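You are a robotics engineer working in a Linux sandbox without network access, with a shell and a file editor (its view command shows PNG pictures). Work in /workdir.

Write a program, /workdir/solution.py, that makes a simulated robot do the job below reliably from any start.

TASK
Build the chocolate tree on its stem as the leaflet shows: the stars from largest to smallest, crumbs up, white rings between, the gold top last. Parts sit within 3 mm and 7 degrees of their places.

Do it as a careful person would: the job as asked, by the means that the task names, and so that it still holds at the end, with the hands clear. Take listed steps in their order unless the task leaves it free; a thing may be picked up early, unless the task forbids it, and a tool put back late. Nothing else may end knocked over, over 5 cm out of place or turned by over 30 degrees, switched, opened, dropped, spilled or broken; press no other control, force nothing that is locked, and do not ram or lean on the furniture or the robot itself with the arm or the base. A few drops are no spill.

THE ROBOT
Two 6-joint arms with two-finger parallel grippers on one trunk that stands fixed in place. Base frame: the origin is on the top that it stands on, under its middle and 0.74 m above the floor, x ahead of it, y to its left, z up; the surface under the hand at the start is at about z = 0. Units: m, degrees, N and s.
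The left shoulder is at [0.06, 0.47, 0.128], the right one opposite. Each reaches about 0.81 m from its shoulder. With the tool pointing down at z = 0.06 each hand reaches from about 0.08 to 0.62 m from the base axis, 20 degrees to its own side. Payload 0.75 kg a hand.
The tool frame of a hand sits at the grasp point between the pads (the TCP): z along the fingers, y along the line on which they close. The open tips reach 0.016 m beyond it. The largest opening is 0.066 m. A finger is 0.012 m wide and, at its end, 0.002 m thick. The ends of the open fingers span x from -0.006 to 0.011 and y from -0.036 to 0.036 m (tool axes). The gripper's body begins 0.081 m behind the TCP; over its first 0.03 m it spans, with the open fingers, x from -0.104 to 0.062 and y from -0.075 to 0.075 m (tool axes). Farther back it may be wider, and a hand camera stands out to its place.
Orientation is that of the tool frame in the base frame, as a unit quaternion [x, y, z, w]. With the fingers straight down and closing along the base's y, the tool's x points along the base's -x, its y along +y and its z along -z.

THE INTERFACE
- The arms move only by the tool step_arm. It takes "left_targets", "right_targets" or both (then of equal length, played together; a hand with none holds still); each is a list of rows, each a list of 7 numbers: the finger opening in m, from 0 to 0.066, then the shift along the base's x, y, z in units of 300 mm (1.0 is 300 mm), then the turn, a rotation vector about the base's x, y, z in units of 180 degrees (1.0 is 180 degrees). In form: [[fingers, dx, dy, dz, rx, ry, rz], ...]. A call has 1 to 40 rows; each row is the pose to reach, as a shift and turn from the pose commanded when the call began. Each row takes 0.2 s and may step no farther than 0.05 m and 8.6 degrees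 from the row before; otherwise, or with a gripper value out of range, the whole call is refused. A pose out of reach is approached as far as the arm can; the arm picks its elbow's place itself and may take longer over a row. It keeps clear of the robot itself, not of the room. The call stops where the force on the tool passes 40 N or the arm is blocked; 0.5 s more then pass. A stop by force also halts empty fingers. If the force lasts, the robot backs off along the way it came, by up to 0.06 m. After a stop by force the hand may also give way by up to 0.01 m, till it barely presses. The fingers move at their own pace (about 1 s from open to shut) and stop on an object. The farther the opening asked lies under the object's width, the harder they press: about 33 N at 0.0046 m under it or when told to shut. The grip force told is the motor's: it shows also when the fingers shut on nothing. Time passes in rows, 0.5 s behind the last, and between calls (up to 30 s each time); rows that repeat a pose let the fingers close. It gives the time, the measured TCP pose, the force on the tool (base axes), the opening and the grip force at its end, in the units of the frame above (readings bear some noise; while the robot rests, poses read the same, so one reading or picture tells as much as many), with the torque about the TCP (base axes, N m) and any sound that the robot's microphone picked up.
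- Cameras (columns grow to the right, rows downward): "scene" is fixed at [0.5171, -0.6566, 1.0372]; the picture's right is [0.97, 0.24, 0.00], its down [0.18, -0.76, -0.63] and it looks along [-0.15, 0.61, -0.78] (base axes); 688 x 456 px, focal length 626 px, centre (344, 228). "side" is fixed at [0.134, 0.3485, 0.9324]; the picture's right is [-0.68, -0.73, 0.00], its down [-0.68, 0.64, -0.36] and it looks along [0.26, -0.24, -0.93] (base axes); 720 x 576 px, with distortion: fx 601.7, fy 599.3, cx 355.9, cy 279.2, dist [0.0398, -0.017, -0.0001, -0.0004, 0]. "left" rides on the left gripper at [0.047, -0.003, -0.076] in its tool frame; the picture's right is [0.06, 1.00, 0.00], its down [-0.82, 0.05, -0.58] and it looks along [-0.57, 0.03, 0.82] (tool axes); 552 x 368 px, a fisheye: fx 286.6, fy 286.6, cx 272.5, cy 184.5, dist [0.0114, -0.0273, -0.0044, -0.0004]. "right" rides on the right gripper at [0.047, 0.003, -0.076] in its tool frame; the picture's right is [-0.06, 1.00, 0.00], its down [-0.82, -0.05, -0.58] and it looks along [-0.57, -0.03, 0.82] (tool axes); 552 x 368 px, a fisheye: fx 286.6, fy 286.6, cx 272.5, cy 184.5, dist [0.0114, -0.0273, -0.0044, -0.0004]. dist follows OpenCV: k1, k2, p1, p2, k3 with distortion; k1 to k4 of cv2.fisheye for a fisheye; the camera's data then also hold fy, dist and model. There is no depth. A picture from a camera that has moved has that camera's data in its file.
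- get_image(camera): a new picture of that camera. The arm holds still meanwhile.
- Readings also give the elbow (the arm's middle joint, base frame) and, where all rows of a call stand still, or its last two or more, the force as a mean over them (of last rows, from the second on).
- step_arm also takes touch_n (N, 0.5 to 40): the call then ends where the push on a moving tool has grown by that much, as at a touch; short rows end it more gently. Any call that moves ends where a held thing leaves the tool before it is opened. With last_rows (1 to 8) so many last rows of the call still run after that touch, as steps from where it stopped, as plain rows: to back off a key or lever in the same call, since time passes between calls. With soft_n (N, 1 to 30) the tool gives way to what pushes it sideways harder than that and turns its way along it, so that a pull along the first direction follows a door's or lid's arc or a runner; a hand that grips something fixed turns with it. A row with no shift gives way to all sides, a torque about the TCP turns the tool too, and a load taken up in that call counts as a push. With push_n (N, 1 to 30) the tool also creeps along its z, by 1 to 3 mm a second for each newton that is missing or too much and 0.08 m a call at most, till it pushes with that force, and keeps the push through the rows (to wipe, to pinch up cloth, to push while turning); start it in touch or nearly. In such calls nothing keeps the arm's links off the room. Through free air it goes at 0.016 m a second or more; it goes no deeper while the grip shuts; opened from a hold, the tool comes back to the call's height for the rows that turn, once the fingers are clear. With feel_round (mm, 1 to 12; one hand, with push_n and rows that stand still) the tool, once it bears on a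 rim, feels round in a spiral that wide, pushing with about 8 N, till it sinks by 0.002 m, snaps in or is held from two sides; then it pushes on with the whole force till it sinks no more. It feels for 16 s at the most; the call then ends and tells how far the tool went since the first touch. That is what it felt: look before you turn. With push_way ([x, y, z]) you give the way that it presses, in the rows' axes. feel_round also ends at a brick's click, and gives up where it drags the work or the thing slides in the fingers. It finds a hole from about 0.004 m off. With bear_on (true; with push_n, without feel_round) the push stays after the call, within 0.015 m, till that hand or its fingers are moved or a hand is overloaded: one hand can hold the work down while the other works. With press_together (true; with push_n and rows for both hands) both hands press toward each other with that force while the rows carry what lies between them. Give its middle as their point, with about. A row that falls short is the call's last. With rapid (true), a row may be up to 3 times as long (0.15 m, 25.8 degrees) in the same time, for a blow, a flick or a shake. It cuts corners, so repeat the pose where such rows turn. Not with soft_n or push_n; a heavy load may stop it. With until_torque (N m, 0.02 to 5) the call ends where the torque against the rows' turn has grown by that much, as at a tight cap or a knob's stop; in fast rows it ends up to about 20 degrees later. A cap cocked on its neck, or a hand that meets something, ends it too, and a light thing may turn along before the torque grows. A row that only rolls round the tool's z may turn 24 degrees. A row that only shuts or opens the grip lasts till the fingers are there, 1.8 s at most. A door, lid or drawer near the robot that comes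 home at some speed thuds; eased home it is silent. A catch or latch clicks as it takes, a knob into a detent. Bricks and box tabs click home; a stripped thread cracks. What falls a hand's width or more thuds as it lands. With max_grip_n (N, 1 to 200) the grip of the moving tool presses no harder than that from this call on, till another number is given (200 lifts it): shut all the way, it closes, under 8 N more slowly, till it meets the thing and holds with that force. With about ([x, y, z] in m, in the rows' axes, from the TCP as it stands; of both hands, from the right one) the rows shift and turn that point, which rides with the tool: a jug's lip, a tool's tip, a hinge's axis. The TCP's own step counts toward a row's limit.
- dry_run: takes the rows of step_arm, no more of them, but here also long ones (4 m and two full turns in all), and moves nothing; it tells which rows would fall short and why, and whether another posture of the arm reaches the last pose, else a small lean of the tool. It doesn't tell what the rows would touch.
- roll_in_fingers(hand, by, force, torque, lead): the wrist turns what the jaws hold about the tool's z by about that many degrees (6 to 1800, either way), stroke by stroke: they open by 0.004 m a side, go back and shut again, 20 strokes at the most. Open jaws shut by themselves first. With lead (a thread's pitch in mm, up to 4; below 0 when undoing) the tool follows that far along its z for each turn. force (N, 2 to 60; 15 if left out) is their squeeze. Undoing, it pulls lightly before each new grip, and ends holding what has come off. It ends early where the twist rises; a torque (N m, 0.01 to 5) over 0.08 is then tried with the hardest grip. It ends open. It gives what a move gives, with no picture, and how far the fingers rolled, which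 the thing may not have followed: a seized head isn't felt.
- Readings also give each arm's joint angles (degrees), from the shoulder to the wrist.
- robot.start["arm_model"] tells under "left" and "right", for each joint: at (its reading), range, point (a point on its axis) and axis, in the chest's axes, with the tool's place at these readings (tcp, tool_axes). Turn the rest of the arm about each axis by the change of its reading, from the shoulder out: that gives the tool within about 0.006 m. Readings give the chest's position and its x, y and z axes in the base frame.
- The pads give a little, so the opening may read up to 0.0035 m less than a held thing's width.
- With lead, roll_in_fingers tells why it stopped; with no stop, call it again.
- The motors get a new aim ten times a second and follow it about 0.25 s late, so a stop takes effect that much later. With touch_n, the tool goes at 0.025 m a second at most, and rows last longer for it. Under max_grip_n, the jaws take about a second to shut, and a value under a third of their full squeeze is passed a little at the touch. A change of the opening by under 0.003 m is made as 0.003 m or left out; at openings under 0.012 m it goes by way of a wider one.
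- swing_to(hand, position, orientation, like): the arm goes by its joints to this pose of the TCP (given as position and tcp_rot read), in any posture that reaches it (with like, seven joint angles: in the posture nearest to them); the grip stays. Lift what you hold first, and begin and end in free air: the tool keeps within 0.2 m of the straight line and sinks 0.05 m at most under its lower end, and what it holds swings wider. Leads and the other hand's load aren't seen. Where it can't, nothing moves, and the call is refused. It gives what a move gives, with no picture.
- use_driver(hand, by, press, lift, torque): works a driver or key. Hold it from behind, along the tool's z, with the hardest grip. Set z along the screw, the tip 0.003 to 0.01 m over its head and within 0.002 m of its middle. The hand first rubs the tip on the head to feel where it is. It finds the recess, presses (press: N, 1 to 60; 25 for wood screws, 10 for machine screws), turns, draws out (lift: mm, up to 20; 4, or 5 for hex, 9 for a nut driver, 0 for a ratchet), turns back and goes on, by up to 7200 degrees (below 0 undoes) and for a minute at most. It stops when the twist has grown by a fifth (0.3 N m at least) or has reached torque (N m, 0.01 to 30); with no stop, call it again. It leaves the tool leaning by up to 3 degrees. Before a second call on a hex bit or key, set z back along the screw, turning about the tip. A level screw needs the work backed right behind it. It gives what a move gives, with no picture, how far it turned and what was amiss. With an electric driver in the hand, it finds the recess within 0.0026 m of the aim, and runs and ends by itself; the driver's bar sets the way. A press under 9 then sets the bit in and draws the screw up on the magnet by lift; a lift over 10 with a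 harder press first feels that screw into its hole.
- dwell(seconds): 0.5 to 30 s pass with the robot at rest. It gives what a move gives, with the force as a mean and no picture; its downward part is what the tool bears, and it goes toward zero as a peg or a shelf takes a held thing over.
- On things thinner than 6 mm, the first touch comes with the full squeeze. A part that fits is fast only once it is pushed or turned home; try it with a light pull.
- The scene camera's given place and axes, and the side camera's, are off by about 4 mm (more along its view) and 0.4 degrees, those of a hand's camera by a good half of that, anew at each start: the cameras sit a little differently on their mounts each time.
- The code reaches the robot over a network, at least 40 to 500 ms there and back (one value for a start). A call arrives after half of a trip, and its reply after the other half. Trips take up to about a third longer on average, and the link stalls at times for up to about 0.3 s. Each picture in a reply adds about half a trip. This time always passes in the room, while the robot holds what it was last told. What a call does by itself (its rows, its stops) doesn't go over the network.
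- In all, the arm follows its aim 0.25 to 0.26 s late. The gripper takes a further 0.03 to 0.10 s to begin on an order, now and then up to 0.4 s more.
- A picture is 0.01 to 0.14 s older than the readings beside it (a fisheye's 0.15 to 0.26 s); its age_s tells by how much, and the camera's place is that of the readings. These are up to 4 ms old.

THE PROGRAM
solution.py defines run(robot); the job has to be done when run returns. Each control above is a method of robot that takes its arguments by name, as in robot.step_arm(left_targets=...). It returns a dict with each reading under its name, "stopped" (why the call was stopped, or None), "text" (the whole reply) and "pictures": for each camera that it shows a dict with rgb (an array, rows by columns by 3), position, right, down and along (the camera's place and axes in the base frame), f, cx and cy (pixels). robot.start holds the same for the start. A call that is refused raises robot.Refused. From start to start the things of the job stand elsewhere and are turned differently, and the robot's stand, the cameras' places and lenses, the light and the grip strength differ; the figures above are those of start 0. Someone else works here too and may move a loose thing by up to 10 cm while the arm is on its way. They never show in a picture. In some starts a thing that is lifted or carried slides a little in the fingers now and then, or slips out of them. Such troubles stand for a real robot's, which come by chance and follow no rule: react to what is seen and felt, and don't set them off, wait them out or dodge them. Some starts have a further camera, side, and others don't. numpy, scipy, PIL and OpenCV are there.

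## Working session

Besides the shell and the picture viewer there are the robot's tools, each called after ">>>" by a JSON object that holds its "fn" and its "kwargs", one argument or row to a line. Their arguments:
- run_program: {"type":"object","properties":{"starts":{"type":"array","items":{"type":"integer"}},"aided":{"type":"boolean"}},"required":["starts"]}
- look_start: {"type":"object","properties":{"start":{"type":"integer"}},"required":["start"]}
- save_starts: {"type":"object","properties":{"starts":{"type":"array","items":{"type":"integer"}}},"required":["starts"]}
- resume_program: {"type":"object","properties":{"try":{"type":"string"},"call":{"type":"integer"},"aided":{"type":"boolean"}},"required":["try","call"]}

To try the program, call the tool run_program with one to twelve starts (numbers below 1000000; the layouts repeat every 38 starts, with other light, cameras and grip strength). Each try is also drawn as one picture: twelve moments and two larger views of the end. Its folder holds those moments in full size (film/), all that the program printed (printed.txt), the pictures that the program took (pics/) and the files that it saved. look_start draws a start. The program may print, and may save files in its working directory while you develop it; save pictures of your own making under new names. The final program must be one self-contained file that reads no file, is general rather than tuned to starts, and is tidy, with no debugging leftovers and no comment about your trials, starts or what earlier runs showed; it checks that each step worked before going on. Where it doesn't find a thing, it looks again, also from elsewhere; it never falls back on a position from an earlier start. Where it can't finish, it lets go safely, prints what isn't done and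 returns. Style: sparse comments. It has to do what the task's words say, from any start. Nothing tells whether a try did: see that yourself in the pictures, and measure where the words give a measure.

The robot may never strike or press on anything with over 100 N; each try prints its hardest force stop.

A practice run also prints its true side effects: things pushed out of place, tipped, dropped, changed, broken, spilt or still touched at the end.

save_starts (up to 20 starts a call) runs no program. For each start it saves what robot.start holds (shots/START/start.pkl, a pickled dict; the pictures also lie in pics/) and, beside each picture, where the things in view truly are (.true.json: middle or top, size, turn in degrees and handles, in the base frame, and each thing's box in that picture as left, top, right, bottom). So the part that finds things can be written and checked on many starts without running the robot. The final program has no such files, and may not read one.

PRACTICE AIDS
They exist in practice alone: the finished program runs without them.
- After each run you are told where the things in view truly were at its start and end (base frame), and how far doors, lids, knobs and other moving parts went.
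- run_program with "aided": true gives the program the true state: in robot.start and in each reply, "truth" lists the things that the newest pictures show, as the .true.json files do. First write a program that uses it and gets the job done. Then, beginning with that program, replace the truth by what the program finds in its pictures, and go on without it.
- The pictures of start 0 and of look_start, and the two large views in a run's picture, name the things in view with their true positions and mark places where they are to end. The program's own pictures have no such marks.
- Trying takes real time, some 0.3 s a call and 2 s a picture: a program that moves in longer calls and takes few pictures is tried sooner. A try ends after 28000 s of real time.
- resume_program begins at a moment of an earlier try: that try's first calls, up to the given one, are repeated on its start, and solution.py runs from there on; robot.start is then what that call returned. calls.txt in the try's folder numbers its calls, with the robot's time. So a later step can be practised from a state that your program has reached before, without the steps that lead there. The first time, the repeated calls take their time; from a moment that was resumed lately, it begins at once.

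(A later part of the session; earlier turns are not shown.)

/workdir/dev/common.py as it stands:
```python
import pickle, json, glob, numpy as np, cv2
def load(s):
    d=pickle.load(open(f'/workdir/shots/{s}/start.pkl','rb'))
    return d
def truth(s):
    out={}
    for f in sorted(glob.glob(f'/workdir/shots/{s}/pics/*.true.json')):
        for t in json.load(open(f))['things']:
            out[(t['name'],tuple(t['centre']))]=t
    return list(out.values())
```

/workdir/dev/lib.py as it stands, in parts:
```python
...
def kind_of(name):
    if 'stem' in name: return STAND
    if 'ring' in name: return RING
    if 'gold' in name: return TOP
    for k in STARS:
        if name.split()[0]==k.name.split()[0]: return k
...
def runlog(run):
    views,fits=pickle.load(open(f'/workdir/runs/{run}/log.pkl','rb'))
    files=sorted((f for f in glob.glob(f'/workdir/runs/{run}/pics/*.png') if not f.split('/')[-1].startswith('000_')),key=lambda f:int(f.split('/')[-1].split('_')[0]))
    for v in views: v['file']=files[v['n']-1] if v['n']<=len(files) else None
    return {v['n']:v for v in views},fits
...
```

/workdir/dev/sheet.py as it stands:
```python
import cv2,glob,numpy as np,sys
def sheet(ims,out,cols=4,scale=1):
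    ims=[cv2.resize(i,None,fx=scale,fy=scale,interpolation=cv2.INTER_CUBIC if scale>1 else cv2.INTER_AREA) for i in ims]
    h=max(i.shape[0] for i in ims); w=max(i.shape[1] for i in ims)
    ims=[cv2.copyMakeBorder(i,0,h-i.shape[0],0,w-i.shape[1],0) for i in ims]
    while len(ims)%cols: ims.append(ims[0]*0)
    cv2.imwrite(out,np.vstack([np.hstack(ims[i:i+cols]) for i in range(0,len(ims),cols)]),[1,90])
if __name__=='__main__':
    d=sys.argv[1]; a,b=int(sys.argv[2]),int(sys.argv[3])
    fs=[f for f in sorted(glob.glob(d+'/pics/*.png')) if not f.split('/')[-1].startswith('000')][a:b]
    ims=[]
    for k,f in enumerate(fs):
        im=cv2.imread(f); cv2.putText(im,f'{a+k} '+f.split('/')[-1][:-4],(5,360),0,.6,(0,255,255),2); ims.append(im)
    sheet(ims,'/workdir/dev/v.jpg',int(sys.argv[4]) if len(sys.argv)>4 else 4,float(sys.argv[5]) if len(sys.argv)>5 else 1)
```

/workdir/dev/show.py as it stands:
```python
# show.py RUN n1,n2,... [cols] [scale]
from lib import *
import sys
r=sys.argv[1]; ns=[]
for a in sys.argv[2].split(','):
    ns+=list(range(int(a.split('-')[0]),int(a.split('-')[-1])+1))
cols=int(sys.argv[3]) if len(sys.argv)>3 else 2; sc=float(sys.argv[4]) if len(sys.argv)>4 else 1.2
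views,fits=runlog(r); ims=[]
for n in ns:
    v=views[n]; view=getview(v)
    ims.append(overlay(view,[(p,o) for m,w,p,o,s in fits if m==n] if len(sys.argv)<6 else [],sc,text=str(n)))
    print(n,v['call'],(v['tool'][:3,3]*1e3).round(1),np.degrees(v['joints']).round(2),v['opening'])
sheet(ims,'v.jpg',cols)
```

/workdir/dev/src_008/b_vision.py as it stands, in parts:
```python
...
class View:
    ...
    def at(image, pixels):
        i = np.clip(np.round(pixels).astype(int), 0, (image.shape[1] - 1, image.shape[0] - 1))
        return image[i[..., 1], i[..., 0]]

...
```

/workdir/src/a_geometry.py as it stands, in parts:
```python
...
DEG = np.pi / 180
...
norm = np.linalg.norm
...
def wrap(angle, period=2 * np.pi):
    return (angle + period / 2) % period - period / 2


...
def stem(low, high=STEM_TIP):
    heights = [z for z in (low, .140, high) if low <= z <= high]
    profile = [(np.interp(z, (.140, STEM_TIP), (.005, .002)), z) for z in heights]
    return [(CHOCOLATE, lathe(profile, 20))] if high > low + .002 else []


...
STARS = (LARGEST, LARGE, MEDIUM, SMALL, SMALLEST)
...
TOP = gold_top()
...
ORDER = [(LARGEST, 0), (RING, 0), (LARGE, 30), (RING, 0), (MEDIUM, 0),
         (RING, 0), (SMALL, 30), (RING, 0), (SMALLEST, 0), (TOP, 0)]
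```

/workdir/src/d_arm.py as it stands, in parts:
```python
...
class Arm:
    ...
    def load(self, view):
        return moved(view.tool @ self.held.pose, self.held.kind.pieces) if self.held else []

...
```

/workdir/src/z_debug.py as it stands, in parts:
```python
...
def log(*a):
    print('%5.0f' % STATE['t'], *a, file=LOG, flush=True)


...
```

>>> {"fn": "run_program", "kwargs": {
  "starts": [2,3,4,5,6,7,8,9],
  "aided": true
}}

```text
start 2: the program ran to its end; ended at 854 s after 487 calls; force stops 0; side effects: none; picture: runs/009_start2/film.png
truly, at the start (base frame, m): chocolate tree stem middle [0.16, -0.004, 0.073], turned -79.0 degrees; largest chocolate star middle [0.131, 0.156, 0.006], turned -85.0 degrees; white chocolate ring middle [0.244, 0.151, 0.006], turned -95.0 degrees; large chocolate star middle [0.184, -0.165, 0.006], turned -70.0 degrees; white chocolate ring middle [0.311, -0.047, 0.006], turned -109.0 degrees; medium chocolate star middle [0.165, 0.301, 0.006], turned -43.0 degrees; white chocolate ring middle [0.302, 0.084, 0.006], turned 11.0 degrees; small chocolate star middle [0.191, -0.288, 0.006], turned -62.0 degrees; white chocolate ring middle [0.278, -0.243, 0.006], turned -67.0 degrees; smallest chocolate star middle [0.306, 0.275, 0.006], turned -79.0 degrees; gold tree top middle [0.301, -0.305, 0.026], turned -63.0 degrees; tree leaflet middle [0.463, -0.024, 0.133], turned -85.0 degrees
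truly, at the end (base frame, m): chocolate tree stem middle [0.159, -0.004, 0.073], turned -79.0 degrees; largest chocolate star middle [0.159, -0.003, 0.036], turned -79.0 degrees; white chocolate ring middle [0.16, -0.004, 0.047], turned -117.0 degrees; large chocolate star middle [0.16, -0.004, 0.059], turned -49.0 degrees; white chocolate ring middle [0.16, -0.004, 0.093], turned -148.0 degrees; medium chocolate star middle [0.159, -0.004, 0.081], turned -79.0 degrees; white chocolate ring middle [0.16, -0.004, 0.116], turned 52.0 degrees; small chocolate star middle [0.16, -0.004, 0.104], turned -49.0 degrees; white chocolate ring middle [0.16, -0.004, 0.07], turned -64.0 degrees; smallest chocolate star middle [0.16, -0.004, 0.127], turned -79.0 degrees; gold tree top middle [0.159, -0.004, 0.158], turned -79.0 degrees; cereal bowl middle [0.56, 0.51, 0.034], turned -90.0 degrees; pie dish middle [0.51, -0.53, 0.023], turned -90.0 degrees; tree leaflet middle [0.463, -0.024, 0.133], turned -85.0 degrees
stack 10 t 853.4 troubles None

start 3: the program ran to its end; ended at 1003 s after 532 calls; force stops 0; side effects: none; picture: runs/009_start3/film.png
truly, at the start (base frame, m): chocolate tree stem middle [0.219, -0.019, 0.073], turned -99.0 degrees; largest chocolate star middle [0.239, 0.133, 0.006], turned -94.0 degrees; white chocolate ring middle [0.344, 0.134, 0.006], turned 146.0 degrees; large chocolate star middle [0.236, -0.179, 0.006], turned -91.0 degrees; white chocolate ring middle [0.351, -0.067, 0.006], turned -64.0 degrees; medium chocolate star middle [0.161, 0.297, 0.006], turned -80.0 degrees; white chocolate ring middle [0.325, 0.205, 0.006], turned -107.0 degrees; small chocolate star middle [0.103, -0.314, 0.006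], turned -65.0 degrees; white chocolate ring middle [0.378, -0.187, 0.006], turned -111.0 degrees; smallest chocolate star middle [0.279, 0.337, 0.006], turned -92.0 degrees; gold tree top middle [0.303, -0.31, 0.026], turned -110.0 degrees; tree leaflet middle [0.494, 0.07, 0.133], turned -87.0 degrees
truly, at the end (base frame, m): chocolate tree stem middle [0.219, -0.025, 0.073], turned -99.0 degrees; largest chocolate star middle [0.219, -0.025, 0.036], turned -159.0 degrees; white chocolate ring middle [0.344, 0.134, 0.006], turned 146.0 degrees; large chocolate star middle [0.219, -0.025, 0.059], turned -74.0 degrees; white chocolate ring middle [0.219, -0.025, 0.07], turned -133.0 degrees; medium chocolate star middle [0.219, -0.025, 0.081], turned -103.0 degrees; white chocolate ring middle [0.219, -0.025, 0.047], turned -125.0 degrees; small chocolate star middle [0.218, -0.025, 0.104], turned -70.0 degrees; white chocolate ring middle [0.219, -0.025, 0.093], turned -133.0 degrees; smallest chocolate star middle [0.279, 0.337, 0.006], turned -92.0 degrees; gold tree top middle [0.303, -0.31, 0.026], turned -110.0 degrees; tree leaflet middle [0.494, 0.07, 0.133], turned -87.0 degrees
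Not done: the white ring is no longer in its place
stack 7 t 1003.3 troubles ['the small star is no longer in its place', 'the white ring is no longer in its place', 'the white ring is no longer in its place', 'the white ring is no longer in its place', 'the white ring is no longer in its place']

start 4: the program ran to its end; ended at 1202 s after 592 calls; force stops 0; side effects: none; picture: runs/009_start4/film.png
truly, at the start (base frame, m): chocolate tree stem middle [0.261, -0.062, 0.073], turned -98.0 degrees; largest chocolate star middle [0.17, 0.103, 0.006], turned -89.0 degrees; white chocolate ring middle [0.399, -0.045, 0.006], turned -99.0 degrees; large chocolate star middle [0.231, -0.224, 0.006], turned -53.0 degrees; white chocolate ring middle [0.389, -0.195, 0.006], turned -97.0 degrees; medium chocolate star middle [0.3, 0.155, 0.006], turned -84.0 degrees; white chocolate ring middle [0.383, 0.166, 0.006], turned -55.0 degrees; small chocolate star middle [0.236, -0.369, 0.006], turned -63.0 degrees; white chocolate ring middle [0.379, -0.268, 0.006], turned -64.0 degrees; smallest chocolate star middle [0.414, 0.258, 0.006], turned -160.0 degrees; gold tree top middle [0.338, -0.354, 0.026], turned 166.0 degrees; tree leaflet middle [0.584, -0.167, 0.133], turned -77.0 degrees
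truly, at the end (base frame, m): chocolate tree stem middle [0.261, -0.061, 0.073], turned -98.0 degrees; largest chocolate star middle [0.261, -0.061, 0.036], turned -98.0 degrees; white chocolate ring middle [0.261, -0.061, 0.093], turned -114.0 degrees; large chocolate star middle [0.261, -0.06, 0.059], turned -68.0 degrees; white chocolate ring middle [0.261, -0.06, 0.047], turned -72.0 degrees; medium chocolate star middle [0.261, -0.061, 0.081], turned -158.0 degrees; white chocolate ring middle [0.383, 0.166, 0.006], turned -55.0 degrees; small chocolate star middle [0.236, -0.369, 0.006], turned -63.0 degrees; white chocolate ring middle [0.261, -0.061, 0.07], turned -42.0 degrees; smallest chocolate star middle [0.414, 0.258, 0.006], turned -160.0 degrees; gold tree top middle [0.338, -0.354, 0.026], turned 166.0 degrees; tree leaflet middle [0.584, -0.167, 0.133], turned -77.0 degrees
Not done: the small star is nowhere to be seen
stack 6 t 1201.5 troubles ['the white ring is no longer in its place', 'the small star is nowhere to be seen', 'the small star is nowhere to be seen', 'the small star is nowhere to be seen', 'the small star is nowhere to be seen']

start 5: the program ran to its end; ended at 1524 s after 754 calls; force stops 0; side effects: none; picture: runs/009_start5/film.png
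truly, at the start (base frame, m): chocolate tree stem middle [0.34, 0.046, 0.073], turned -89.0 degrees; largest chocolate star middle [0.25, 0.2, 0.006], turned -87.0 degrees; white chocolate ring middle [0.494, 0.045, 0.006], turned -100.0 degrees; large chocolate star middle [0.184, -0.073, 0.006], turned -84.0 degrees; white chocolate ring middle [0.334, -0.102, 0.006], turned -120.0 degrees; medium chocolate star middle [0.167, 0.354, 0.006], turned -34.0 degrees; white chocolate ring middle [0.357, 0.208, 0.006], turned 144.0 degrees; small chocolate star middle [0.281, -0.227, 0.006], turned -49.0 degrees; white chocolate ring middle [0.469, -0.056, 0.006], turned -63.0 degrees; smallest chocolate star middle [0.452, 0.379, 0.006], turned 23.0 degrees; gold tree top middle [0.443, -0.151, 0.026], turned -178.0 degrees; tree leaflet middle [0.631, -0.045, 0.133], turned -89.0 degrees
truly, at the end (base frame, m): chocolate tree stem middle [0.344, 0.041, 0.073], turned -89.0 degrees; largest chocolate star middle [0.344, 0.041, 0.036], turned -89.0 degrees; white chocolate ring middle [0.344, 0.041, 0.093], turned -151.0 degrees; large chocolate star middle [0.344, 0.04, 0.059], turned -60.0 degrees; white chocolate ring middle [0.344, 0.041, 0.07], turned -129.0 degrees; medium chocolate star middle [0.344, 0.041, 0.081], turned 89.0 degrees; white chocolate ring middle [0.344, 0.04, 0.047], turned 157.0 degrees; small chocolate star middle [0.344, 0.04, 0.104], turned -59.0 degrees; white chocolate ring middle [0.344, 0.041, 0.116], turned 9.0 degrees; smallest chocolate star middle [0.344, 0.041, 0.127], turned 31.0 degrees; gold tree top middle [0.344, 0.04, 0.158], turned -89.0 degrees
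stack 10 t 1523.7 troubles ['the white ring does not come to rest over the stem', 'the medium star is nowhere to be seen', 'the medium star is no longer in its place']

start 6: the program ran to its end; ended at 860 s after 494 calls; force stops 0; side effects: none; picture: runs/009_start6/film.png
truly, at the start (base frame, m): chocolate tree stem middle [0.237, 0.098, 0.073], turned -83.0 degrees; largest chocolate star middle [0.209, 0.262, 0.006], turned -91.0 degrees; white chocolate ring middle [0.405, 0.203, 0.006], turned 15.0 degrees; large chocolate star middle [0.197, -0.065, 0.006], turned -70.0 degrees; white chocolate ring middle [0.296, -0.023, 0.006], turned -114.0 degrees; medium chocolate star middle [0.213, 0.405, 0.006], turned -74.0 degrees; white chocolate ring middle [0.39, 0.262, 0.006], turned -121.0 degrees; small chocolate star middle [0.172, -0.209, 0.006], turned 161.0 degrees; white chocolate ring middle [0.305, -0.078, 0.006], turned -95.0 degrees; smallest chocolate star middle [0.325, 0.417, 0.006], turned -126.0 degrees; gold tree top middle [0.445, -0.12, 0.026], turned 104.0 degrees; tree leaflet middle [0.611, 0.099, 0.133], turned -91.0 degrees; pie dish middle [0.56, -0.43, 0.023], turned -90.0 degrees
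truly, at the end (base frame, m): chocolate tree stem middle [0.238, 0.095, 0.073], turned -83.0 degrees; largest chocolate star middle [0.238, 0.095, 0.036], turned -143.0 degrees; white chocolate ring middle [0.238, 0.095, 0.047], turned -10.0 degrees; large chocolate star middle [0.238, 0.096, 0.059], turned -47.0 degrees; white chocolate ring middle [0.296, -0.023, 0.006], turned -114.0 degrees; medium chocolate star middle [0.213, 0.405, 0.006], turned -74.0 degrees; white chocolate ring middle [0.238, 0.095, 0.07], turned -137.0 degrees; small chocolate star middle [0.172, -0.209, 0.006], turned 161.0 degrees; white chocolate ring middle [0.305, -0.078, 0.006], turned -95.0 degrees; smallest chocolate star middle [0.325, 0.417, 0.006], turned -126.0 degrees; gold tree top middle [0.445, -0.12, 0.026], turned 104.0 degrees; pie dish middle [0.56, -0.43, 0.023], turned -90.0 degrees
Not done: the fingers did not close on the medium star
stack 4 t 859.5 troubles ['the fingers did not close on the medium star', 'the fingers did not close on the medium star', 'the fingers did not close on the medium star', 'the fingers did not close on the medium star', 'the fingers did not close on the medium star']

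start 7: the program ran to its end; ended at 1249 s after 550 calls; force stops 0; side effects: none; picture: runs/009_start7/film.png
truly, at the start (base frame, m): chocolate tree stem middle [0.308, -0.062, 0.073], turned -82.0 degrees; largest chocolate star middle [0.182, 0.103, 0.006], turned -91.0 degrees; white chocolate ring middle [0.313, 0.12, 0.006], turned 19.0 degrees; large chocolate star middle [0.223, -0.215, 0.006], turned -66.0 degrees; white chocolate ring middle [0.337, -0.177, 0.006], turned -114.0 degrees; medium chocolate star middle [0.167, 0.249, 0.006], turned -36.0 degrees; white chocolate ring middle [0.405, 0.168, 0.006], turned -98.0 degrees; small chocolate star middle [0.171, -0.367, 0.006], turned -17.0 degrees; white chocolate ring middle [0.353, -0.286, 0.006], turned 59.0 degrees; smallest chocolate star middle [0.345, 0.243, 0.006], turned -27.0 degrees; gold tree top middle [0.345, -0.358, 0.026], turned -78.0 degrees; tree leaflet middle [0.565, -0.017, 0.133], turned -94.0 degrees; pie dish middle [0.61, -0.58, 0.023], turned -90.0 degrees
truly, at the end (base frame, m): chocolate tree stem middle [0.309, -0.063, 0.073], turned -82.0 degrees; largest chocolate star middle [0.308, -0.063, 0.036], turned -143.0 degrees; white chocolate ring middle [0.313, 0.12, 0.006], turned 19.0 degrees; large chocolate star middle [0.308, -0.063, 0.059], turned -50.0 degrees; white chocolate ring middle [0.309, -0.063, 0.07], turned -45.0 degrees; medium chocolate star middle [0.309, -0.063, 0.081], turned -83.0 degrees; white chocolate ring middle [0.309, -0.063, 0.093], turned -121.0 degrees; small chocolate star middle [0.171, -0.367, 0.006], turned -17.0 degrees; white chocolate ring middle [0.309, -0.063, 0.047], turned 56.0 degrees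; smallest chocolate star middle [0.345, 0.243, 0.006], turned -27.0 degrees; gold tree top middle [0.345, -0.358, 0.026], turned -78.0 degrees; tree leaflet middle [0.565, -0.017, 0.133], turned -94.0 degrees
Not done: the small star is nowhere to be seen
stack 6 t 1248.6 troubles ['the small star is nowhere to be seen', 'the small star is nowhere to be seen', 'the small star is nowhere to be seen', 'the small star is nowhere to be seen', 'the small star is nowhere to be seen']

start 8: the program ran to its end; ended at 1119 s after 555 calls; force stops 0; side effects: none; picture: runs/009_start8/film.png
truly, at the start (base frame, m): chocolate tree stem middle [0.3, 0.039, 0.073], turned -90.0 degrees; largest chocolate star middle [0.152, 0.081, 0.006], turned -89.0 degrees; white chocolate ring middle [0.294, 0.167, 0.006], turned -64.0 degrees; large chocolate star middle [0.241, -0.107, 0.006], turned -36.0 degrees; white chocolate ring middle [0.388, -0.076, 0.006], turned -114.0 degrees; medium chocolate star middle [0.174, 0.24, 0.006], turned 90.0 degrees; white chocolate ring middle [0.372, 0.27, 0.006], turned -101.0 degrees; small chocolate star middle [0.258, -0.297, 0.006], turned -67.0 degrees; white chocolate ring middle [0.356, -0.153, 0.006], turned -100.0 degrees; smallest chocolate star middle [0.42, 0.347, 0.006], turned -10.0 degrees; gold tree top middle [0.441, -0.167, 0.026], turned 16.0 degrees; tree leaflet middle [0.553, 0.085, 0.133], turned -87.0 degrees
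truly, at the end (base frame, m): chocolate tree stem middle [0.304, 0.044, 0.073], turned -89.0 degrees; largest chocolate star middle [0.304, 0.044, 0.036], turned -89.0 degrees; white chocolate ring middle [0.304, 0.044, 0.047], turned -89.0 degrees; large chocolate star middle [0.304, 0.044, 0.059], turned -59.0 degrees; white chocolate ring middle [0.305, 0.043, 0.116], turned -122.0 degrees; medium chocolate star middle [0.304, 0.044, 0.081], turned 93.0 degrees; white chocolate ring middle [0.304, 0.044, 0.07], turned -110.0 degrees; small chocolate star middle [0.305, 0.044, 0.104], turned -57.0 degrees; white chocolate ring middle [0.304, 0.044, 0.093], turned -47.0 degrees; smallest chocolate star middle [0.304, 0.044, 0.127], turned -149.0 degrees; gold tree top middle [0.304, 0.044, 0.158], turned 92.0 degrees
stack 10 t 1119.2 troubles ['the large star is no longer in its place']

start 9: the program ran to its end; ended at 939 s after 541 calls; force stops 0; side effects: none; picture: runs/009_start9/film.png
truly, at the start (base frame, m): chocolate tree stem middle [0.267, -0.008, 0.073], turned -91.0 degrees; largest chocolate star middle [0.189, 0.136, 0.006], turned -92.0 degrees; white chocolate ring middle [0.374, 0.025, 0.006], turned -57.0 degrees; large chocolate star middle [0.203, -0.154, 0.006], turned -100.0 degrees; white chocolate ring middle [0.333, -0.118, 0.006], turned -100.0 degrees; medium chocolate star middle [0.214, 0.264, 0.006], turned -76.0 degrees; white chocolate ring middle [0.308, 0.12, 0.006], turned -98.0 degrees; small chocolate star middle [0.098, -0.301, 0.006], turned -23.0 degrees; white chocolate ring middle [0.368, -0.197, 0.006], turned -110.0 degrees; smallest chocolate star middle [0.334, 0.316, 0.006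], turned -30.0 degrees; gold tree top middle [0.372, -0.259, 0.026], turned 161.0 degrees; tree leaflet middle [0.532, 0.1, 0.133], turned -89.0 degrees; pie dish middle [0.56, -0.53, 0.023], turned -90.0 degrees
truly, at the end (base frame, m): chocolate tree stem middle [0.27, -0.011, 0.073], turned -92.0 degrees; largest chocolate star middle [0.269, -0.011, 0.036], turned -92.0 degrees; white chocolate ring middle [0.27, -0.011, 0.116], turned -87.0 degrees; large chocolate star middle [0.27, -0.011, 0.059], turned -121.0 degrees; white chocolate ring middle [0.27, -0.011, 0.047], turned -151.0 degrees; medium chocolate star middle [0.27, -0.011, 0.081], turned -91.0 degrees; white chocolate ring middle [0.27, -0.011, 0.093], turned -115.0 degrees; small chocolate star middle [0.27, -0.011, 0.104], turned -1.0 degrees; white chocolate ring middle [0.27, -0.011, 0.07], turned -82.0 degrees; smallest chocolate star middle [0.269, -0.011, 0.127], turned -91.0 degrees; gold tree top middle [0.269, -0.011, 0.158], turned -92.0 degrees
stack 10 t 939.3 troubles None
```

```bash
cd /workdir; for s in 2 3 4 5 6 7 8 9; do echo "== $s"; grep -E 'TROUBLE|STOPPED|SOUND|real|TRUTH.*stem|bearings' runs/009_start$s/log.txt | cut -c1-170; done
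```

```text
== 2
    6 TRUTH chocolate tree stem [160.  -4.  73.] -79.0 0
  138 bearings [array([-0.2, -0.1, -0.3, -0.4,  2.1,  2.5]), array([-0. , -1.1,  0.9,  1.9, -1.1, -1. ])] tree [156.3  -3.4   0.    0.    0.  100.9] leaflet [361.5 -30.1 
  853 real 1641.3212797641754 cpu 40.843187074 pics 169 calls 487
== 3
    6 TRUTH chocolate tree stem [219. -19.  73.] -99.0 0
  148 bearings [array([ 0.8,  0.1,  0. , -5.1,  1.8, -1.7]), array([ 1.6,  0.3, -0.3, -1.3, -2.6, -0.3])] tree [220.8 -15.3   0.    0.    0.   81.6] leaflet [395.2  71.4 
  292 TRUTH chocolate tree stem [220. -23.  73.] -99.0 0
  559 TROUBLE call 310 the small star is no longer in its place
  785 TROUBLE call 426 the white ring is no longer in its place
  860 TROUBLE call 462 the white ring is no longer in its place
  932 TROUBLE call 497 the white ring is no longer in its place
 1003 TROUBLE call 532 the white ring is no longer in its place
 1003 real 1559.4231669902802 cpu 60.73084646 pics 167 calls 532
== 4
    6 TRUTH chocolate tree stem [261. -62.  73.] -98.0 0
  150 bearings [array([-0.6, -0.7,  0.6,  1. ,  2.1, -1.2]), array([ 0.3, -0.7,  0.4, -0.1,  0.4,  1. ])] tree [255.9 -61.6   0.    0.    0.   82.4] leaflet [ 483.  -186.
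  535 TROUBLE call 287 the white ring is no longer in its place
  750 TROUBLE call 394 the small star is nowhere to be seen
  901 TROUBLE call 460 the small star is nowhere to be seen
 1051 TROUBLE call 526 the small star is nowhere to be seen
 1202 TROUBLE call 592 the small star is nowhere to be seen
 1202 real 1701.836187362671 cpu 89.218029439 pics 185 calls 592
== 5
    6 TRUTH chocolate tree stem [340.  46.  73.] -89.0 0
  156 bearings [array([-0.7, -0. , -0.1, -0.5,  2.9, -1.4]), array([ 0.6, -0. , -0.4, -1.1,  0.6,  0.4])] tree [337.6  49.4   0.    0.    0.   92.1] leaflet [530.2 -42.2 
  337 TROUBLE call 149 the white ring does not come to rest over the stem
  684 TROUBLE call 328 the medium star is nowhere to be seen
  849 TROUBLE call 396 the medium star is no longer in its place
 1142 TRUTH chocolate tree stem [342.  44.  73.] -89.0 0
 1158 TRUTH chocolate tree stem [344.  41.  73.] -89.0 0
 1524 real 2489.0293338298798 cpu 106.430941939 pics 243 calls 754
== 6
    6 TRUTH chocolate tree stem [237.  98.  73.] -83.0 0
  149 bearings [array([ 0.2, -0.1, -0.3,  0.3, -1.1,  3. ]), array([ 0.2, -0.4,  0.7, -1.9, -0.1, -1.9])] tree [240.3  95.8   0.    0.    0.   97. ] leaflet [512.6 100.  
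  298 TRUTH chocolate tree stem [238.  95.  73.] -83.0 0
  462 TROUBLE call 262 the fingers did not close on the medium star
  564 TROUBLE call 323 the fingers did not close on the medium star
  665 TROUBLE call 384 the fingers did not close on the medium star
  767 TROUBLE call 445 the fingers did not close on the medium star
  860 TROUBLE call 494 the fingers did not close on the medium star
  860 real 1271.140754699707 cpu 53.644581954 pics 154 calls 494
== 7
    6 TRUTH chocolate tree stem [308. -62.  73.] -82.0 0
  167 bearings [array([-0.1, -0.3,  0. ,  1.3, -1. ,  1.8]), array([ 0.5, -0.3, -0. , -3.2,  0.6,  0.4])] tree [309.  -66.3   0.    0.    0.   97.3] leaflet [468.2 -15.4 
  619 TROUBLE call 300 the small star is nowhere to be seen
  774 TROUBLE call 361 the small star is nowhere to be seen
  932 TROUBLE call 424 the small star is nowhere to be seen
 1090 TROUBLE call 487 the small star is nowhere to be seen
 1249 TROUBLE call 550 the small star is nowhere to be seen
 1249 real 1728.0019283294678 cpu 86.95874464 pics 172 calls 550
== 8
    6 TRUTH chocolate tree stem [300.  39.  73.] -90.0 0
  162 bearings [array([ 0.2, -0.6,  0.5, -0.2,  0.4,  1.6]), array([-0.6,  0.1, -0.2,  0.5,  3. , -5.7])] tree [295.7  39.4   0.    0.    0.   89.5] leaflet [450.1  78.  
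  332 TRUTH chocolate tree stem [302.  35.  73.] -90.0 0
  367 TROUBLE call 164 the large star is no longer in its place
  934 TRUTH chocolate tree stem [304.  38.  73.] -90.0 0
  942 TRUTH chocolate tree stem [305.  41.  73.] -89.0 0
 1096 TRUTH chocolate tree stem [304.  44.  73.] -89.0 0
 1119 real 2048.8463249206543 cpu 67.259575977 pics 187 calls 555
== 9
    6 TRUTH chocolate tree stem [267.  -8.  73.] -91.0 0
  148 bearings [array([ 2.3,  0.1, -0.5, -3.7, -1.9,  1. ]), array([-1.8, -0.6,  0. ,  1.9,  1.8, -0.4])] tree [269.4  -9.9   0.    0.    0.   87.6] leaflet [439.4  91.6 
  783 TRUTH chocolate tree stem [269. -10.  73.] -92.0 0
  939 real 1749.7505836486816 cpu 50.092684699 pics 186 calls 541
```

```bash
cd /workdir; grep -v '#' runs/009_start3/log.txt | sed -n '/PLAN.*large star/,$p' | grep -v 'grip 0.0[1-9]' | cut -c1-150 | head -90
```

```text
  297 PLAN call 143 large star right tilt 11 cost 0.3 [ 242.5 -176.8] False
  316    settle [-0.1 -0.1 -0.2  0.3 -0.  -0.2]
  322    grip 0.0 0.0148 25.2 [-0.6  0.5 -0.2 -0.   0.1  0. ]
  324 TRUTH large chocolate star [ 233. -184.   37.] -92.0 1
  324  held off nominal [ 1.4 -1.   0.4  0.2 -0.5 -1.4]
  328 TRUTH large chocolate star [216. -30. 199.] -70.0 1
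  330   part in tree [-10.3   5.4 178.   -0.2   0.7 -30.2] F [0.9 2.  3.8]
  337    settle [-0.3  0.1  0.9  0.  -0.  -0.4]
  337   part in tree [  0.2   0.1 154.6   0.1  -0.  -30.3] F [-0.4  0.6  4.8]
  339   part in tree [  0.8   0.1 141.4  -0.1  -0.6 -29.9] F [1.5 3.6 7.7]
  342 TRUTH large chocolate star [219. -23. 113.] -69.0 1
  342   part in tree [  1.   -0.2 109.1  -0.   -0.1 -29.6] F [0.  1.7 2.1]
  344 TRUTH large chocolate star [219. -25.  89.] -69.0 0
  344   part in tree [  0.7  -0.8  84.1   0.6   0.4 -29.7] F [1.8 5.  4.7]
  346 TRUTH large chocolate star [219. -25.  63.] -69.0 1
  346   part in tree [  0.4  -0.8  57.6   0.1   0.3 -30.3] F [2.8 4.9 5.3]
  348   part in tree [  0.6  -0.9  53.2   0.1   0.2 -30.2] F [1.7 3.8 6.1]
  352 TRUTH large chocolate star [219. -25.  59.] -69.0 0
  357  INSPECT True 3 [-0.  -0.2 53.  -0.2 -0.2 30.2] tree [220.9 -18.7  -1.4   0.2   0.2  81.7]
  357 PLAN call 181 white ring right tilt -6 cost 0.7 [353.8 -60.8] False
  374    settle [ 0.3 -0.   1.1 -0.2 -0.1 -0.3]
  380    grip 0.0 0.0266 24.9 [-0.1 -0.2 -0.8 -0.   0.2  0. ]
  382 TRUTH white chocolate ring [347. -72.  29.] -64.0 2
  382  held off nominal [-0.4 -0.1  1.5 -0.3 -0.   0.2]
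  387 TRUTH white chocolate ring [201. -57. 203.] -122.0 3
  390   part in tree [-46.8  18.  184.8  -0.2  -1.5 -20.7] F [-1.9 -2.9  1.2]
  392 TRUTH white chocolate ring [216. -25. 165.] -123.0 1
  398    settle [ 0.6 -0.5 -1.2  0.  -0.2 -0.1]
  398   part in tree [  1.1  -1.3 152.2  -0.1   0.3 -19.9] F [2.7 1.9 4.9]
  403    settle [-0.1 -0.5 -1.6 -0.   0.1 -0. ]
  403   part in tree [ -0.2  -0.2 152.    0.1   0.3 -20. ] F [-0.7  1.3  3.1]
  405   part in tree [  0.5  -0.2 140.    0.    0.3 -19.9] F [1.2 3.3 3.7]
  408 TRUTH white chocolate ring [219. -25. 114.] -123.0 1
  408   part in tree [ -0.1   0.  110.2   0.1  -0.2 -19.9] F [3.4 9.1 4. ]
  409   part in tree [ -0.5   0.2  95.7  -0.2  -0.8 -19.9] F [2.9 3.7 5.3]
  412 TRUTH white chocolate ring [219. -25.  72.] -123.0 0
  412   part in tree [ -0.3   0.   65.6  -0.1  -0.4 -19.8] F [1.8 2.4 3.8]
  413   part in tree [ -0.3   0.   63.9  -0.1  -0.  -19.8] F [-3.5 -8.2  1.9]
  423  INSPECT True 4 [-0.1 -0.2 63.9  0.  -0.1  0.6] tree [220.9 -19.5  -1.2   0.1   0.3  81.4]
  423 PLAN call 221 medium star left tilt 4 cost 0.2 [157.  302.3] False
  440    settle [-0.7 -0.5 -0.1 -0.2 -0.1 -0.2]
  446    grip 0.0 0.0148 25.4 [-0.  -0.5 -0.7 -0.2 -0.3 -0. ]
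  447 TRUTH medium chocolate star [158. 301.  39.] -80.0 1
  447  held off nominal [ 0.4 -0.3 -0.5  0.1 -0.6 -0.7]
  453 TRUTH medium chocolate star [226. -11. 198.] -99.0 1
  455   part in tree [ 20.4  -1.2 175.4   0.4  -0.3 179.9] F [ 2.2 -2.1  4.1]
  457 TRUTH medium chocolate star [217. -22. 165.] -100.0 1
  462    settle [-0.1  0.3  3.3 -0.2  0.1 -0.1]
  462   part in tree [  0.3   0.3 156.7   0.1   0.3 179.9] F [ 2.1 -1.6  4.3]
  464   part in tree [ -0.3   0.1 138.5  -0.    0.2 179.8] F [ 1.3 -1.8  5. ]
  466   part in tree [   0.9   -0.6  118.3    0.     0.4 -179.8] F [ 1.1 -2.7  4.8]
  468   part in tree [   0.     0.1   98.6   -0.2   -0.  -179.7] F [ 1.5 -1.2  4.5]
  470   part in tree [  -0.1   -0.    80.1   -0.2   -0.2 -180. ] F [ 0.8 -2.5  4.5]
  472   part in tree [ -0.9  -0.1  76.4  -0.2  -0.1 180. ] F [ 2.  -3.7  8.5]
  476 TRUTH medium chocolate star [219. -25.  82.] -99.0 0
  482  INSPECT True 5 [ 0.  -0.1 76.6 -0.3 -0.  -0.1] tree [221.  -21.7  -1.    0.2   0.2  81.5]
  482 PLAN call 259 white ring right tilt 0 cost 1.3 [ 383.7 -182.6] False
  501    settle [-0.2  0.3 -0.5 -0.1 -0.  -0.3]
  508    grip 0.0 0.0259 24.9 [-0.   0.  -0.2  0.  -0.  -0.1]
  510 TRUTH white chocolate ring [ 373. -192.   32.] -112.0 2
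  510  held off nominal [-0.3 -0.1  1.  -0.1 -0.2 -0.1]
  514 TRUTH white chocolate ring [201. -65. 208.] -131.0 1
  517 TRUTH white chocolate ring [196. -70. 179.] -131.0 0
  517   part in tree [-49.1  16.1 175.5  -0.4  -0.4 -20.5] F [0.7 1.5 3.8]
  525    settle [-1.5 -0.5  1.5  0.3 -0.4 -0. ]
  525   part in tree [  0.7   0.4 155.   -0.3  -0.2 -20. ] F [1.1 2.6 4.5]
  527   part in tree [  0.8   0.2 138.    0.2   0.3 -19.7] F [1.4 1.9 4.9]
  529 TRUTH white chocolate ring [218. -25. 118.] -130.0 1
  529   part in tree [ -0.2   0.5 114.3   0.4  -0.1 -20.1] F [0.6 2.7 4.2]
  531 TRUTH white chocolate ring [219. -25.  94.] -130.0 0
  531   part in tree [ -0.3  -0.3  89.2  -0.   -0.6 -20.1] F [1.2 2.7 4. ]
  533   part in tree [ -0.3  -0.3  88.3  -0.4  -0.5 -20.2] F [-2.2 -7.5  6.4]
  534   part in tree [ -0.1  -0.3  88.1  -0.2  -0.1 -20.1] F [-3.2 -9.9  9.4]
  536   part in tree [ -0.2  -0.2  87.9  -0.3  -0.3 -19.9] F [-3.2 -8.4 14.9]
  537   part in tree [ -0.1  -0.1  87.9   0.1  -0.5 -19.8] F [ -3.6 -10.2  17. ]
  546  INSPECT True 6 [-0.1  0.1 86.1 -0.  -0.1  1. ] tree [221.4 -19.1  -1.1  -0.1   0.3  81.2]
  546 PLAN call 303 small star right tilt -8 cost 0.1 [ 111.8 -314.9] False
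  553 TRUTH small chocolate star [ 101. -312.    6.] -65.0 0
  555 TRUTH small chocolate star [  55. -271.    6.] -61.0 0
  559    settle [-0.7  0.5  0.2 -0.  -0.   0.1]
  559 TROUBLE call 310 the small star is no longer in its place
  614 map [('white ring', [346.0, 142.0, -1.0, -0.0]), ('smallest star', [276.0, 344.0, -1.0, 29.0]), ('gold top', [312.0, -308.0, 0.0, 72.0])]
  686 map [('white ring', [346.0, 142.0, -1.0, -0.0]), ('smallest star', [276.0, 344.0, -1.0, 29.0]), ('gold top', [311.0, -309.0, 0.0, 68.0]), ('smal
  686 PLAN call 370 small star right tilt -8 cost 0.1 [  62.4 -271.8] False
  708    settle [ 0.6 -0.6 -0.3 -0.3 -0.3 -0. ]
  712    settle [ 0.6  0.2  0.3 -0.2 -0.   0. ]
  718    grip 0.0 0.0511 24.6 [-1.1  0.6 -0.3  0.1  0.1 -0.2]
  720 TRUTH small chocolate star [  54. -277.   38.] -60.0 2
  720  held off nominal [ 0.5 -0.4 -0.1  0.1 -0.9  0.8]
  725 TRUTH small chocolate star [188. -55. 199.] -69.0 0
```

```bash
cd /workdir/dev; cat > yaws.py <<'E'
from lib import *
import sys
for r in sys.argv[1:]:
    print('==',r); views,fits=runlog(r); last={}; stem=None
    for n,v in views.items():
        tr=v['truth'] or []
        for t in tr:
            if 'stem' in t['name']:
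                c=np.array(t['centre'][:2])*1e3
                if stem is None or norm(c-stem[0])>1.5 or abs(t['yaw']-stem[1])>1.5 or t['tilt']>0:
                    print(f"  #{n} c{v['call']} {v['arm']} held {v['held'] and v['held'][0]} z{v['tool'][2,3]*1e3:.0f} STEM",c,t['yaw'],t['tilt']); stem=(c,t['yaw'])
        for t in tr:
            k=kind_of(t['name'])
            if k in STARS+(TOP,) and stem and norm(np.array(t['centre'][:2])*1e3-stem[0])<5 and not (v['held'] and v['held'][0]==k.name):
                e=wrap(t['yaw']-stem[1]-dict(ORDER)[k],k.period/DEG)
                if abs(e-last.get(k,0))>1.5: print(f"  #{n} c{v['call']} {v['arm']} held {v['held'] and v['held'][0]} z{v['tool'][2,3]*1e3:.0f}",k.name,'%.0f'%e,t['tilt']); last[k]=e
E
python3 yaws.py 009_start{2,3,4,5,6,7,8,9}
```

```text
== 009_start2
  #1 c5 right held None z299 STEM [160.  -4.] -79.0 0
== 009_start3
  #1 c5 right held None z299 STEM [219. -19.] -99.0 0
  #43 c132 left held white ring z109 STEM [219. -21.] -99.0 0
  #46 c138 left held white ring z73 STEM [220. -23.] -99.0 0
  #73 c216 right held white ring z83 STEM [219. -25.] -99.0 0
  #74 c221 right held None z225 large star -5 0
  #103 c303 right held None z226 medium star -4 0
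== 009_start4
  #1 c5 right held None z299 STEM [261. -62.] -98.0 0
== 009_start5
  #1 c5 right held None z298 STEM [340.  46.] -89.0 0
  #154 c491 left held medium star z120 STEM [342.  45.] -89.0 0
  #171 c539 left held white ring z135 STEM [343.  43.] -89.0 0
  #176 c549 left held white ring z109 STEM [344.  41.] -89.0 0
  #177 c554 left held None z228 medium star -2 0
== 009_start6
  #1 c5 right held None z300 STEM [237.  98.] -83.0 0
  #46 c138 left held white ring z74 STEM [238.  96.] -83.0 0
  #80 c232 left held None z223 large star 6 0
== 009_start7
  #1 c5 right held None z299 STEM [308. -62.] -82.0 0
  #76 c221 right held None z224 large star 2 0
== 009_start8
  #1 c5 right held None z301 STEM [300.  39.] -90.0 0
  #46 c138 left held white ring z84 STEM [301.  37.] -90.0 0
  #49 c144 left held white ring z74 STEM [302.  35.] -90.0 0
  #131 c394 right held None z228 medium star 2 0
  #153 c455 right held white ring z131 STEM [304.  38.] -90.0 0
  #156 c461 right held white ring z131 STEM [305.  40.] -89.0 0
  #158 c468 right held None z228 small star 2 0
  #170 c504 left held smallest star z140 STEM [305.  42.] -89.0 0
  #183 c542 right held gold top z176 STEM [304.  44.] -89.0 0
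== 009_start9
  #1 c5 right held None z301 STEM [267.  -8.] -91.0 0
  #55 c161 right held white ring z75 STEM [268.  -6.] -91.0 0
  #123 c355 left held white ring z109 STEM [268.  -8.] -91.0 0
  #152 c441 left held white ring z134 STEM [269.  -9.] -91.0 1
  #156 c449 left held white ring z131 STEM [270. -11.] -92.0 0
```

```bash
cd /workdir/dev; cat > desc.py <<'E'
from lib import *
import sys
np.set_printoptions(precision=1)
for r in sys.argv[2:]:
    print('==',r); views,fits=runlog(r); prev=None
    a,b=map(int,sys.argv[1].split('-'))
    for n,v in views.items():
        if not a<=n<=b or not v['held'] or n+1 not in views: continue
        P=v['tool']@v['held'][1]; d=P[:3,3]-v['tree'][:3,3]-v['tree'][:3,2]*(P[2,3]-v['tree'][2,3])
        if norm(d[:2])>.01: continue
        t2=views[n+1]['tree']; at=lambda T:T[:3,3]+T[:3,2]*(P[2,3]-T[2,3])
        st=[t['centre'][:2] for t in v['truth'] if 'stem' in t['name']]
        print(n,v['arm'][0],v['held'][0][:7],'z%.0f'%(P[2,3]*1e3),'ctl',d[:2]*1e3,'tree shift',(at(t2)-at(v['tree']))[:2]*1e3,'dq',np.round(np.degrees(v['joints']-views[n-1]['joints']),1),st)
E
python3 desc.py 38-80 009_start8; python3 desc.py 145-185 009_start8
```

```text
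== 009_start8
41 l white r z153 ctl [1.  0.3] tree shift [ 0.3 -0.9] dq [  0.8  12.6 -16.    0.4   4.1   1.3] [[0.3, 0.039]]
42 l white r z155 ctl [-0.4 -0.7] tree shift [ 0.4 -0.7] dq [ 0.2  0.5 -1.1 -0.1  0.7  0.3] [[0.3, 0.039]]
43 l white r z135 ctl [-0.8  1.8] tree shift [-0.1 -0. ] dq [-0.1 -0.1  4.2 -0.  -3.3 -0. ] [[0.3, 0.039]]
44 l white r z109 ctl [-0.2  0.8] tree shift [ 0.4 -0.2] dq [-0.1  0.1  4.8  0.3 -5.1 -0.1] [[0.301, 0.038]]
45 l white r z83 ctl [-0.  -0.1] tree shift [ 0.4 -0.8] dq [ 0.   0.1  4.8  0.  -5.6  0. ] [[0.301, 0.038]]
46 l white r z64 ctl [-0.2  0.5] tree shift [-0.1  0.5] dq [ 0.  -0.   3.6 -0.1 -4.4  0.1] [[0.301, 0.037]]
47 l white r z61 ctl [-0.1 -0.2] tree shift [-0.1 -0.2] dq [-0.   0.1  0.5  0.1 -0.8 -0. ] [[0.301, 0.037]]
48 l white r z55 ctl [ 0.5 -1.1] tree shift [ 0.5 -1. ] dq [-0.1  0.6  0.   0.2 -0.6  0. ] [[0.302, 0.036]]
49 l white r z54 ctl [ 0.3 -1.1] tree shift [ 0.5 -1.1] dq [-0.   0.   0.1  0.1 -0.4 -0. ] [[0.302, 0.035]]
80 r large s z155 ctl [0.2 0. ] tree shift [-0.3  0.4] dq [-0.2  2.7  0.3  0.5 -3.  -0.6] [[0.302, 0.035]]
== 009_start8
150 r white r z152 ctl [-0.5 -1.6] tree shift [-0.8 -1.3] dq [  0.5  16.4 -22.    0.3   7.7   0. ] [[0.303, 0.035]]
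151 r white r z135 ctl [-0.8  0.2] tree shift [0.3 1.3] dq [ 0.1 -1.2  5.5  0.2 -4.4  0.1] [[0.303, 0.036]]
152 r white r z118 ctl [-1.2 -1. ] tree shift [-0.6  0.3] dq [ 0.1 -0.1  3.4 -0.2 -3.   0. ] [[0.303, 0.036]]
153 r white r z112 ctl [0.6 0. ] tree shift [1.  1.4] dq [ 0.  -0.2  1.4 -0.2 -1.7 -0.1] [[0.304, 0.038]]
154 r white r z112 ctl [0.4 0.9] tree shift [0.8 1.7] dq [ 0.1 -0.7  1.4 -0.3 -1.9 -0.1] [[0.305, 0.039]]
155 r white r z112 ctl [-0.5 -1. ] tree shift [-0.1 -0. ] dq [-0.   0.1 -0.1  0.1  0.2 -0.3] [[0.305, 0.039]]
156 r white r z112 ctl [-0.3 -0.5] tree shift [0.  0.4] dq [-0.1  0.8 -1.4  0.2  1.2 -0.4] [[0.305, 0.04]]
157 r white r z111 ctl [0.5 0.5] tree shift [0.8 1.3] dq [-0.   0.2 -0.3 -0.  -0.2 -0.1] [[0.305, 0.041]]
165 l smalles z153 ctl [-0.6 -0. ] tree shift [-0.8  1.3] dq [  3.1  12.8 -16.7  -0.1   4.9   2.7] [[0.305, 0.041]]
166 l smalles z154 ctl [ 0.5 -0.3] tree shift [-0.1  0.3] dq [-0.1 -1.2  1.8  0.1 -1.5  0.1] [[0.305, 0.041]]
167 l smalles z132 ctl [ 0.5 -0.3] tree shift [-0.3  0. ] dq [-0.   0.1  4.1  0.1 -3.6  0.1] [[0.305, 0.041]]
168 l smalles z122 ctl [ 0.4 -0.1] tree shift [-0.1  0.3] dq [ 0.1 -0.7  3.1 -0.1 -2.9  0.2] [[0.305, 0.041]]
169 l smalles z122 ctl [ 0.5 -0.5] tree shift [-0.   0.1] dq [-0.  -0.7  1.2  0.  -1.2  0.1] [[0.305, 0.041]]
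170 l smalles z122 ctl [ 0.3 -0.5] tree shift [-0.1  0.3] dq [-0.  -0.3  0.5  0.1 -0.5  0.3] [[0.305, 0.042]]
171 l smalles z122 ctl [ 0.7 -0.6] tree shift [0.3 0.2] dq [-0.1  0.  -0.1  0.2  0.1 -0.1] [[0.305, 0.042]]
172 l smalles z122 ctl [-0.9  0.9] tree shift [-1.2  1.5] dq [ 0.   0.  -0.   0.1  0.6  0.1] [[0.304, 0.043]]
180 r gold to z153 ctl [ 0.3 -0.9] tree shift [-0.4 -0.6] dq [  3.4  12.6 -15.8  -1.4   3.8   3.8] [[0.304, 0.043]]
181 r gold to z134 ctl [-0.1 -0.3] tree shift [-0.1  0.4] dq [-0.2 -0.1  3.8  0.6 -3.  -0.6] [[0.304, 0.043]]
182 r gold to z134 ctl [-0.1 -0.3] tree shift [-0.   0.1] dq [ 0.  -1.3  2.5  0.1 -2.3 -0.5] [[0.304, 0.043]]
183 r gold to z133 ctl [-0.1 -0.2] tree shift [0. 0.] dq [ 0.1 -0.   0.  -0.3 -0.  -0. ] [[0.304, 0.044]]
184 r gold to z133 ctl [0.  0.3] tree shift [0.  0.2] dq [ 0.  -0.5  0.9 -0.  -0.9  0. ] [[0.304, 0.044]]
185 r gold to z133 ctl [-0.1  0.1] tree shift [-0. -0.] dq [-0. -0.  0.  0. -0. -0.] [[0.304, 0.044]]
```

```bash
cd /workdir; sed -n '/PLAN.*medium star/,$p' runs/009_start6/log.txt | head -20 | cut -c1-150; echo; grep -B3 'TROUBLE call 426' runs/009_start3/log.txt | cut -c1-200;  grep -B3 'TROUBLE call 287' runs/009_start4/log.txt | cut -c1-200; grep -B26 'TROUBLE call 149' runs/009_start5/log.txt | grep -v '#'| cut -c1-200; python3 - <<'E'
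import pickle
for s,c in ((3,426),(4,287),(8,164),(5,396)):
    views,_=pickle.load(open(f'/workdir/runs/009_start{s}/log.pkl','rb')); print(s,[v['n'] for v in views if v['call']==c])
E
```

```text
  431 PLAN call 232 medium star left tilt 4 cost 1.9 [218.4 405.6] False
  444    settle [-0.9  0.8 52.2 -0.5 -0.2  0.2]
  444    #82 see_part c1 n218 s1.00 [ 0.  -0.   0.2  0.  -0.1  0.1]
  446    settle [-1.3  1.1 51.8 -0.5 -0.   0.1]
  446    #83 see_part c1 n218 s0.98 [-0.1  0.2 -0.1  0.  -0.1 -0.1]
  448    settle [-1.2  1.1 51.6 -0.5  0.   0.1]
  448    #84 see_part c1 n216 s0.99 [ 0.1  0.1 -0.1  0.  -0.   0. ]
  451    settle [-1.5  1.  51.7 -0.5  0.1  0.1]
  451    #85 see_part c1 n218 s0.99 [-0.1 -0.2  0.1 -0.  -0.1 -0. ]
  453    settle [-1.4  1.2 51.5 -0.5  0.1  0.1]
  453    #86 see_part c1 n221 s0.98 [ 0.1 -0.1  0.1  0.  -0.  -0. ]
  455    grip 0.026 0.026 0.0 [-0.2 -0.2 -0.1  0.2 -0.2  0.1]
  457    #87 see_part c1 n158 s0.98 [ 0.1  0.  -0.5 -0.1 -0.  -0.1]
  458    #88 see_part c1 n160 s0.93 [ 0.1 -0.1  0.2 -0.1 -0.  -0. ]
  459    #89 see_part c1 n161 s0.96 [-0.1  0.   0.1 -0.   0.  -0. ]
  461    #90 see_part c1 n157 s0.99 [ 0.1 -0.   0.   0.   0.  -0.1]
  462    grip 0.0 0.0 16.7 [-0.1  0.  -0.3 -0.1 -0.  -0. ]
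  462 TROUBLE call 262 the fingers did not close on the medium star
  464    grip 0.012 0.012 0.0 [ 0.  -0.  -0.4  0.  -0.   0. ]
  469    grip 0.066 0.0658 0.0 [ 0.   0.1  0.5 -0.2  0.  -0. ]

  764 PLAN call 417 white ring left tilt 0 cost 1.8 [346.5 141.6] False
  785    settle [ 1.4  0.6  0.6  0.1 -0.4  0.2]
  785    #140 see_part c3 n85 s0.45 [-2.9 -2.7 -4.8  0.  -0.  -0. ]
  785 TROUBLE call 426 the white ring is no longer in its place
  529 TRUTH white chocolate ring [ 395. -123.    6.] -97.0 0
  535    settle [ 0.1 -0.4  1.1  0.1 -0.   0. ]
  535    #98 see_part c3 n86 s0.00 [-0.5  0.4 -0.2  0.  -0.  -0. ]
  535 TROUBLE call 287 the white ring is no longer in its place
  295   part in tree [  7.6  47.2 179.8  -0.3   0.4 -99.6] F [ 2.5 -2.7  5.2]
  297 TRUTH white chocolate ring [339.  46. 166.] 175.0 1
  303    settle [ 0.9 -0.9  4.4 -0.5 -0.3  0.2]
  303   part in tree [ -1.1  -1.7 158.8  -0.1   0.6 -99.8] F [ 1.7 -2.6  4.2]
  310    settle [-0.7 -1.3  0.3 -0.2 -0.2 -0.1]
  310   part in tree [  -0.6    1.   154.2   -0.1    0.2 -100.1] F [ 4.2 -3.9  4.9]
  317    settle [ 0.9  1.7 -2.2  0.2 -0.  -0.1]
  317   part in tree [   1.9   -1.6  151.8    0.    -0.2 -100.1] F [ 3.1 -4.5  4.5]
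  324    settle [-1.2  1.1 -3.5  0.5  0.6 -0.1]
  324   part in tree [   1.2    1.4  150.5    0.6   -0.6 -100.1] F [-10.7  14.1  -5.5]
  330    settle [-0.1  1.3  2.  -0.3  0.1 -0. ]
  330   part in tree [  1.2   0.2 156.    0.1   0.3 -99.9] F [ 1.9 -2.4  4.4]
  337    settle [ 0.7 -2.6  4.1 -0.7 -0.4 -0. ]
  337   part in tree [  -2.6   -0.9  158.2   -0.4    0.7 -100. ] F [ 3.  -2.4  5.2]
  337 TROUBLE call 149 the white ring does not come to rest over the stem
3 [140]
4 [98]
8 [55]
5 [126]
```

```bash
cd /workdir/dev; python3 show.py 009_start3 139-140 2 1.2; cp v.jpg v0.jpg; python3 show.py 009_start6 82,86 2 1.2; python3 - <<'E'
import cv2,numpy as np
cv2.imwrite('v.jpg',np.vstack([cv2.imread('v0.jpg'),cv2.imread('v.jpg')]))
E
```

```text
139 422 [344.2 139.4  87.3] [ 48.58  19.12  91.17   4.99  67.88 -88.92] 0.0659
140 426 [341.6 137.8  37.7] [ 49.13  22.78  95.76   4.57  59.35 -87.99] 0.0659
82 240 [197.6 383.7  89.7] [ 36.43 -33.37 147.85  -4.29  66.07  80.64] 0.066
86 252 [196.9 384.1  88.9] [ 36.52 -33.38 148.02  -4.36  66.    80.72] 0.066
```

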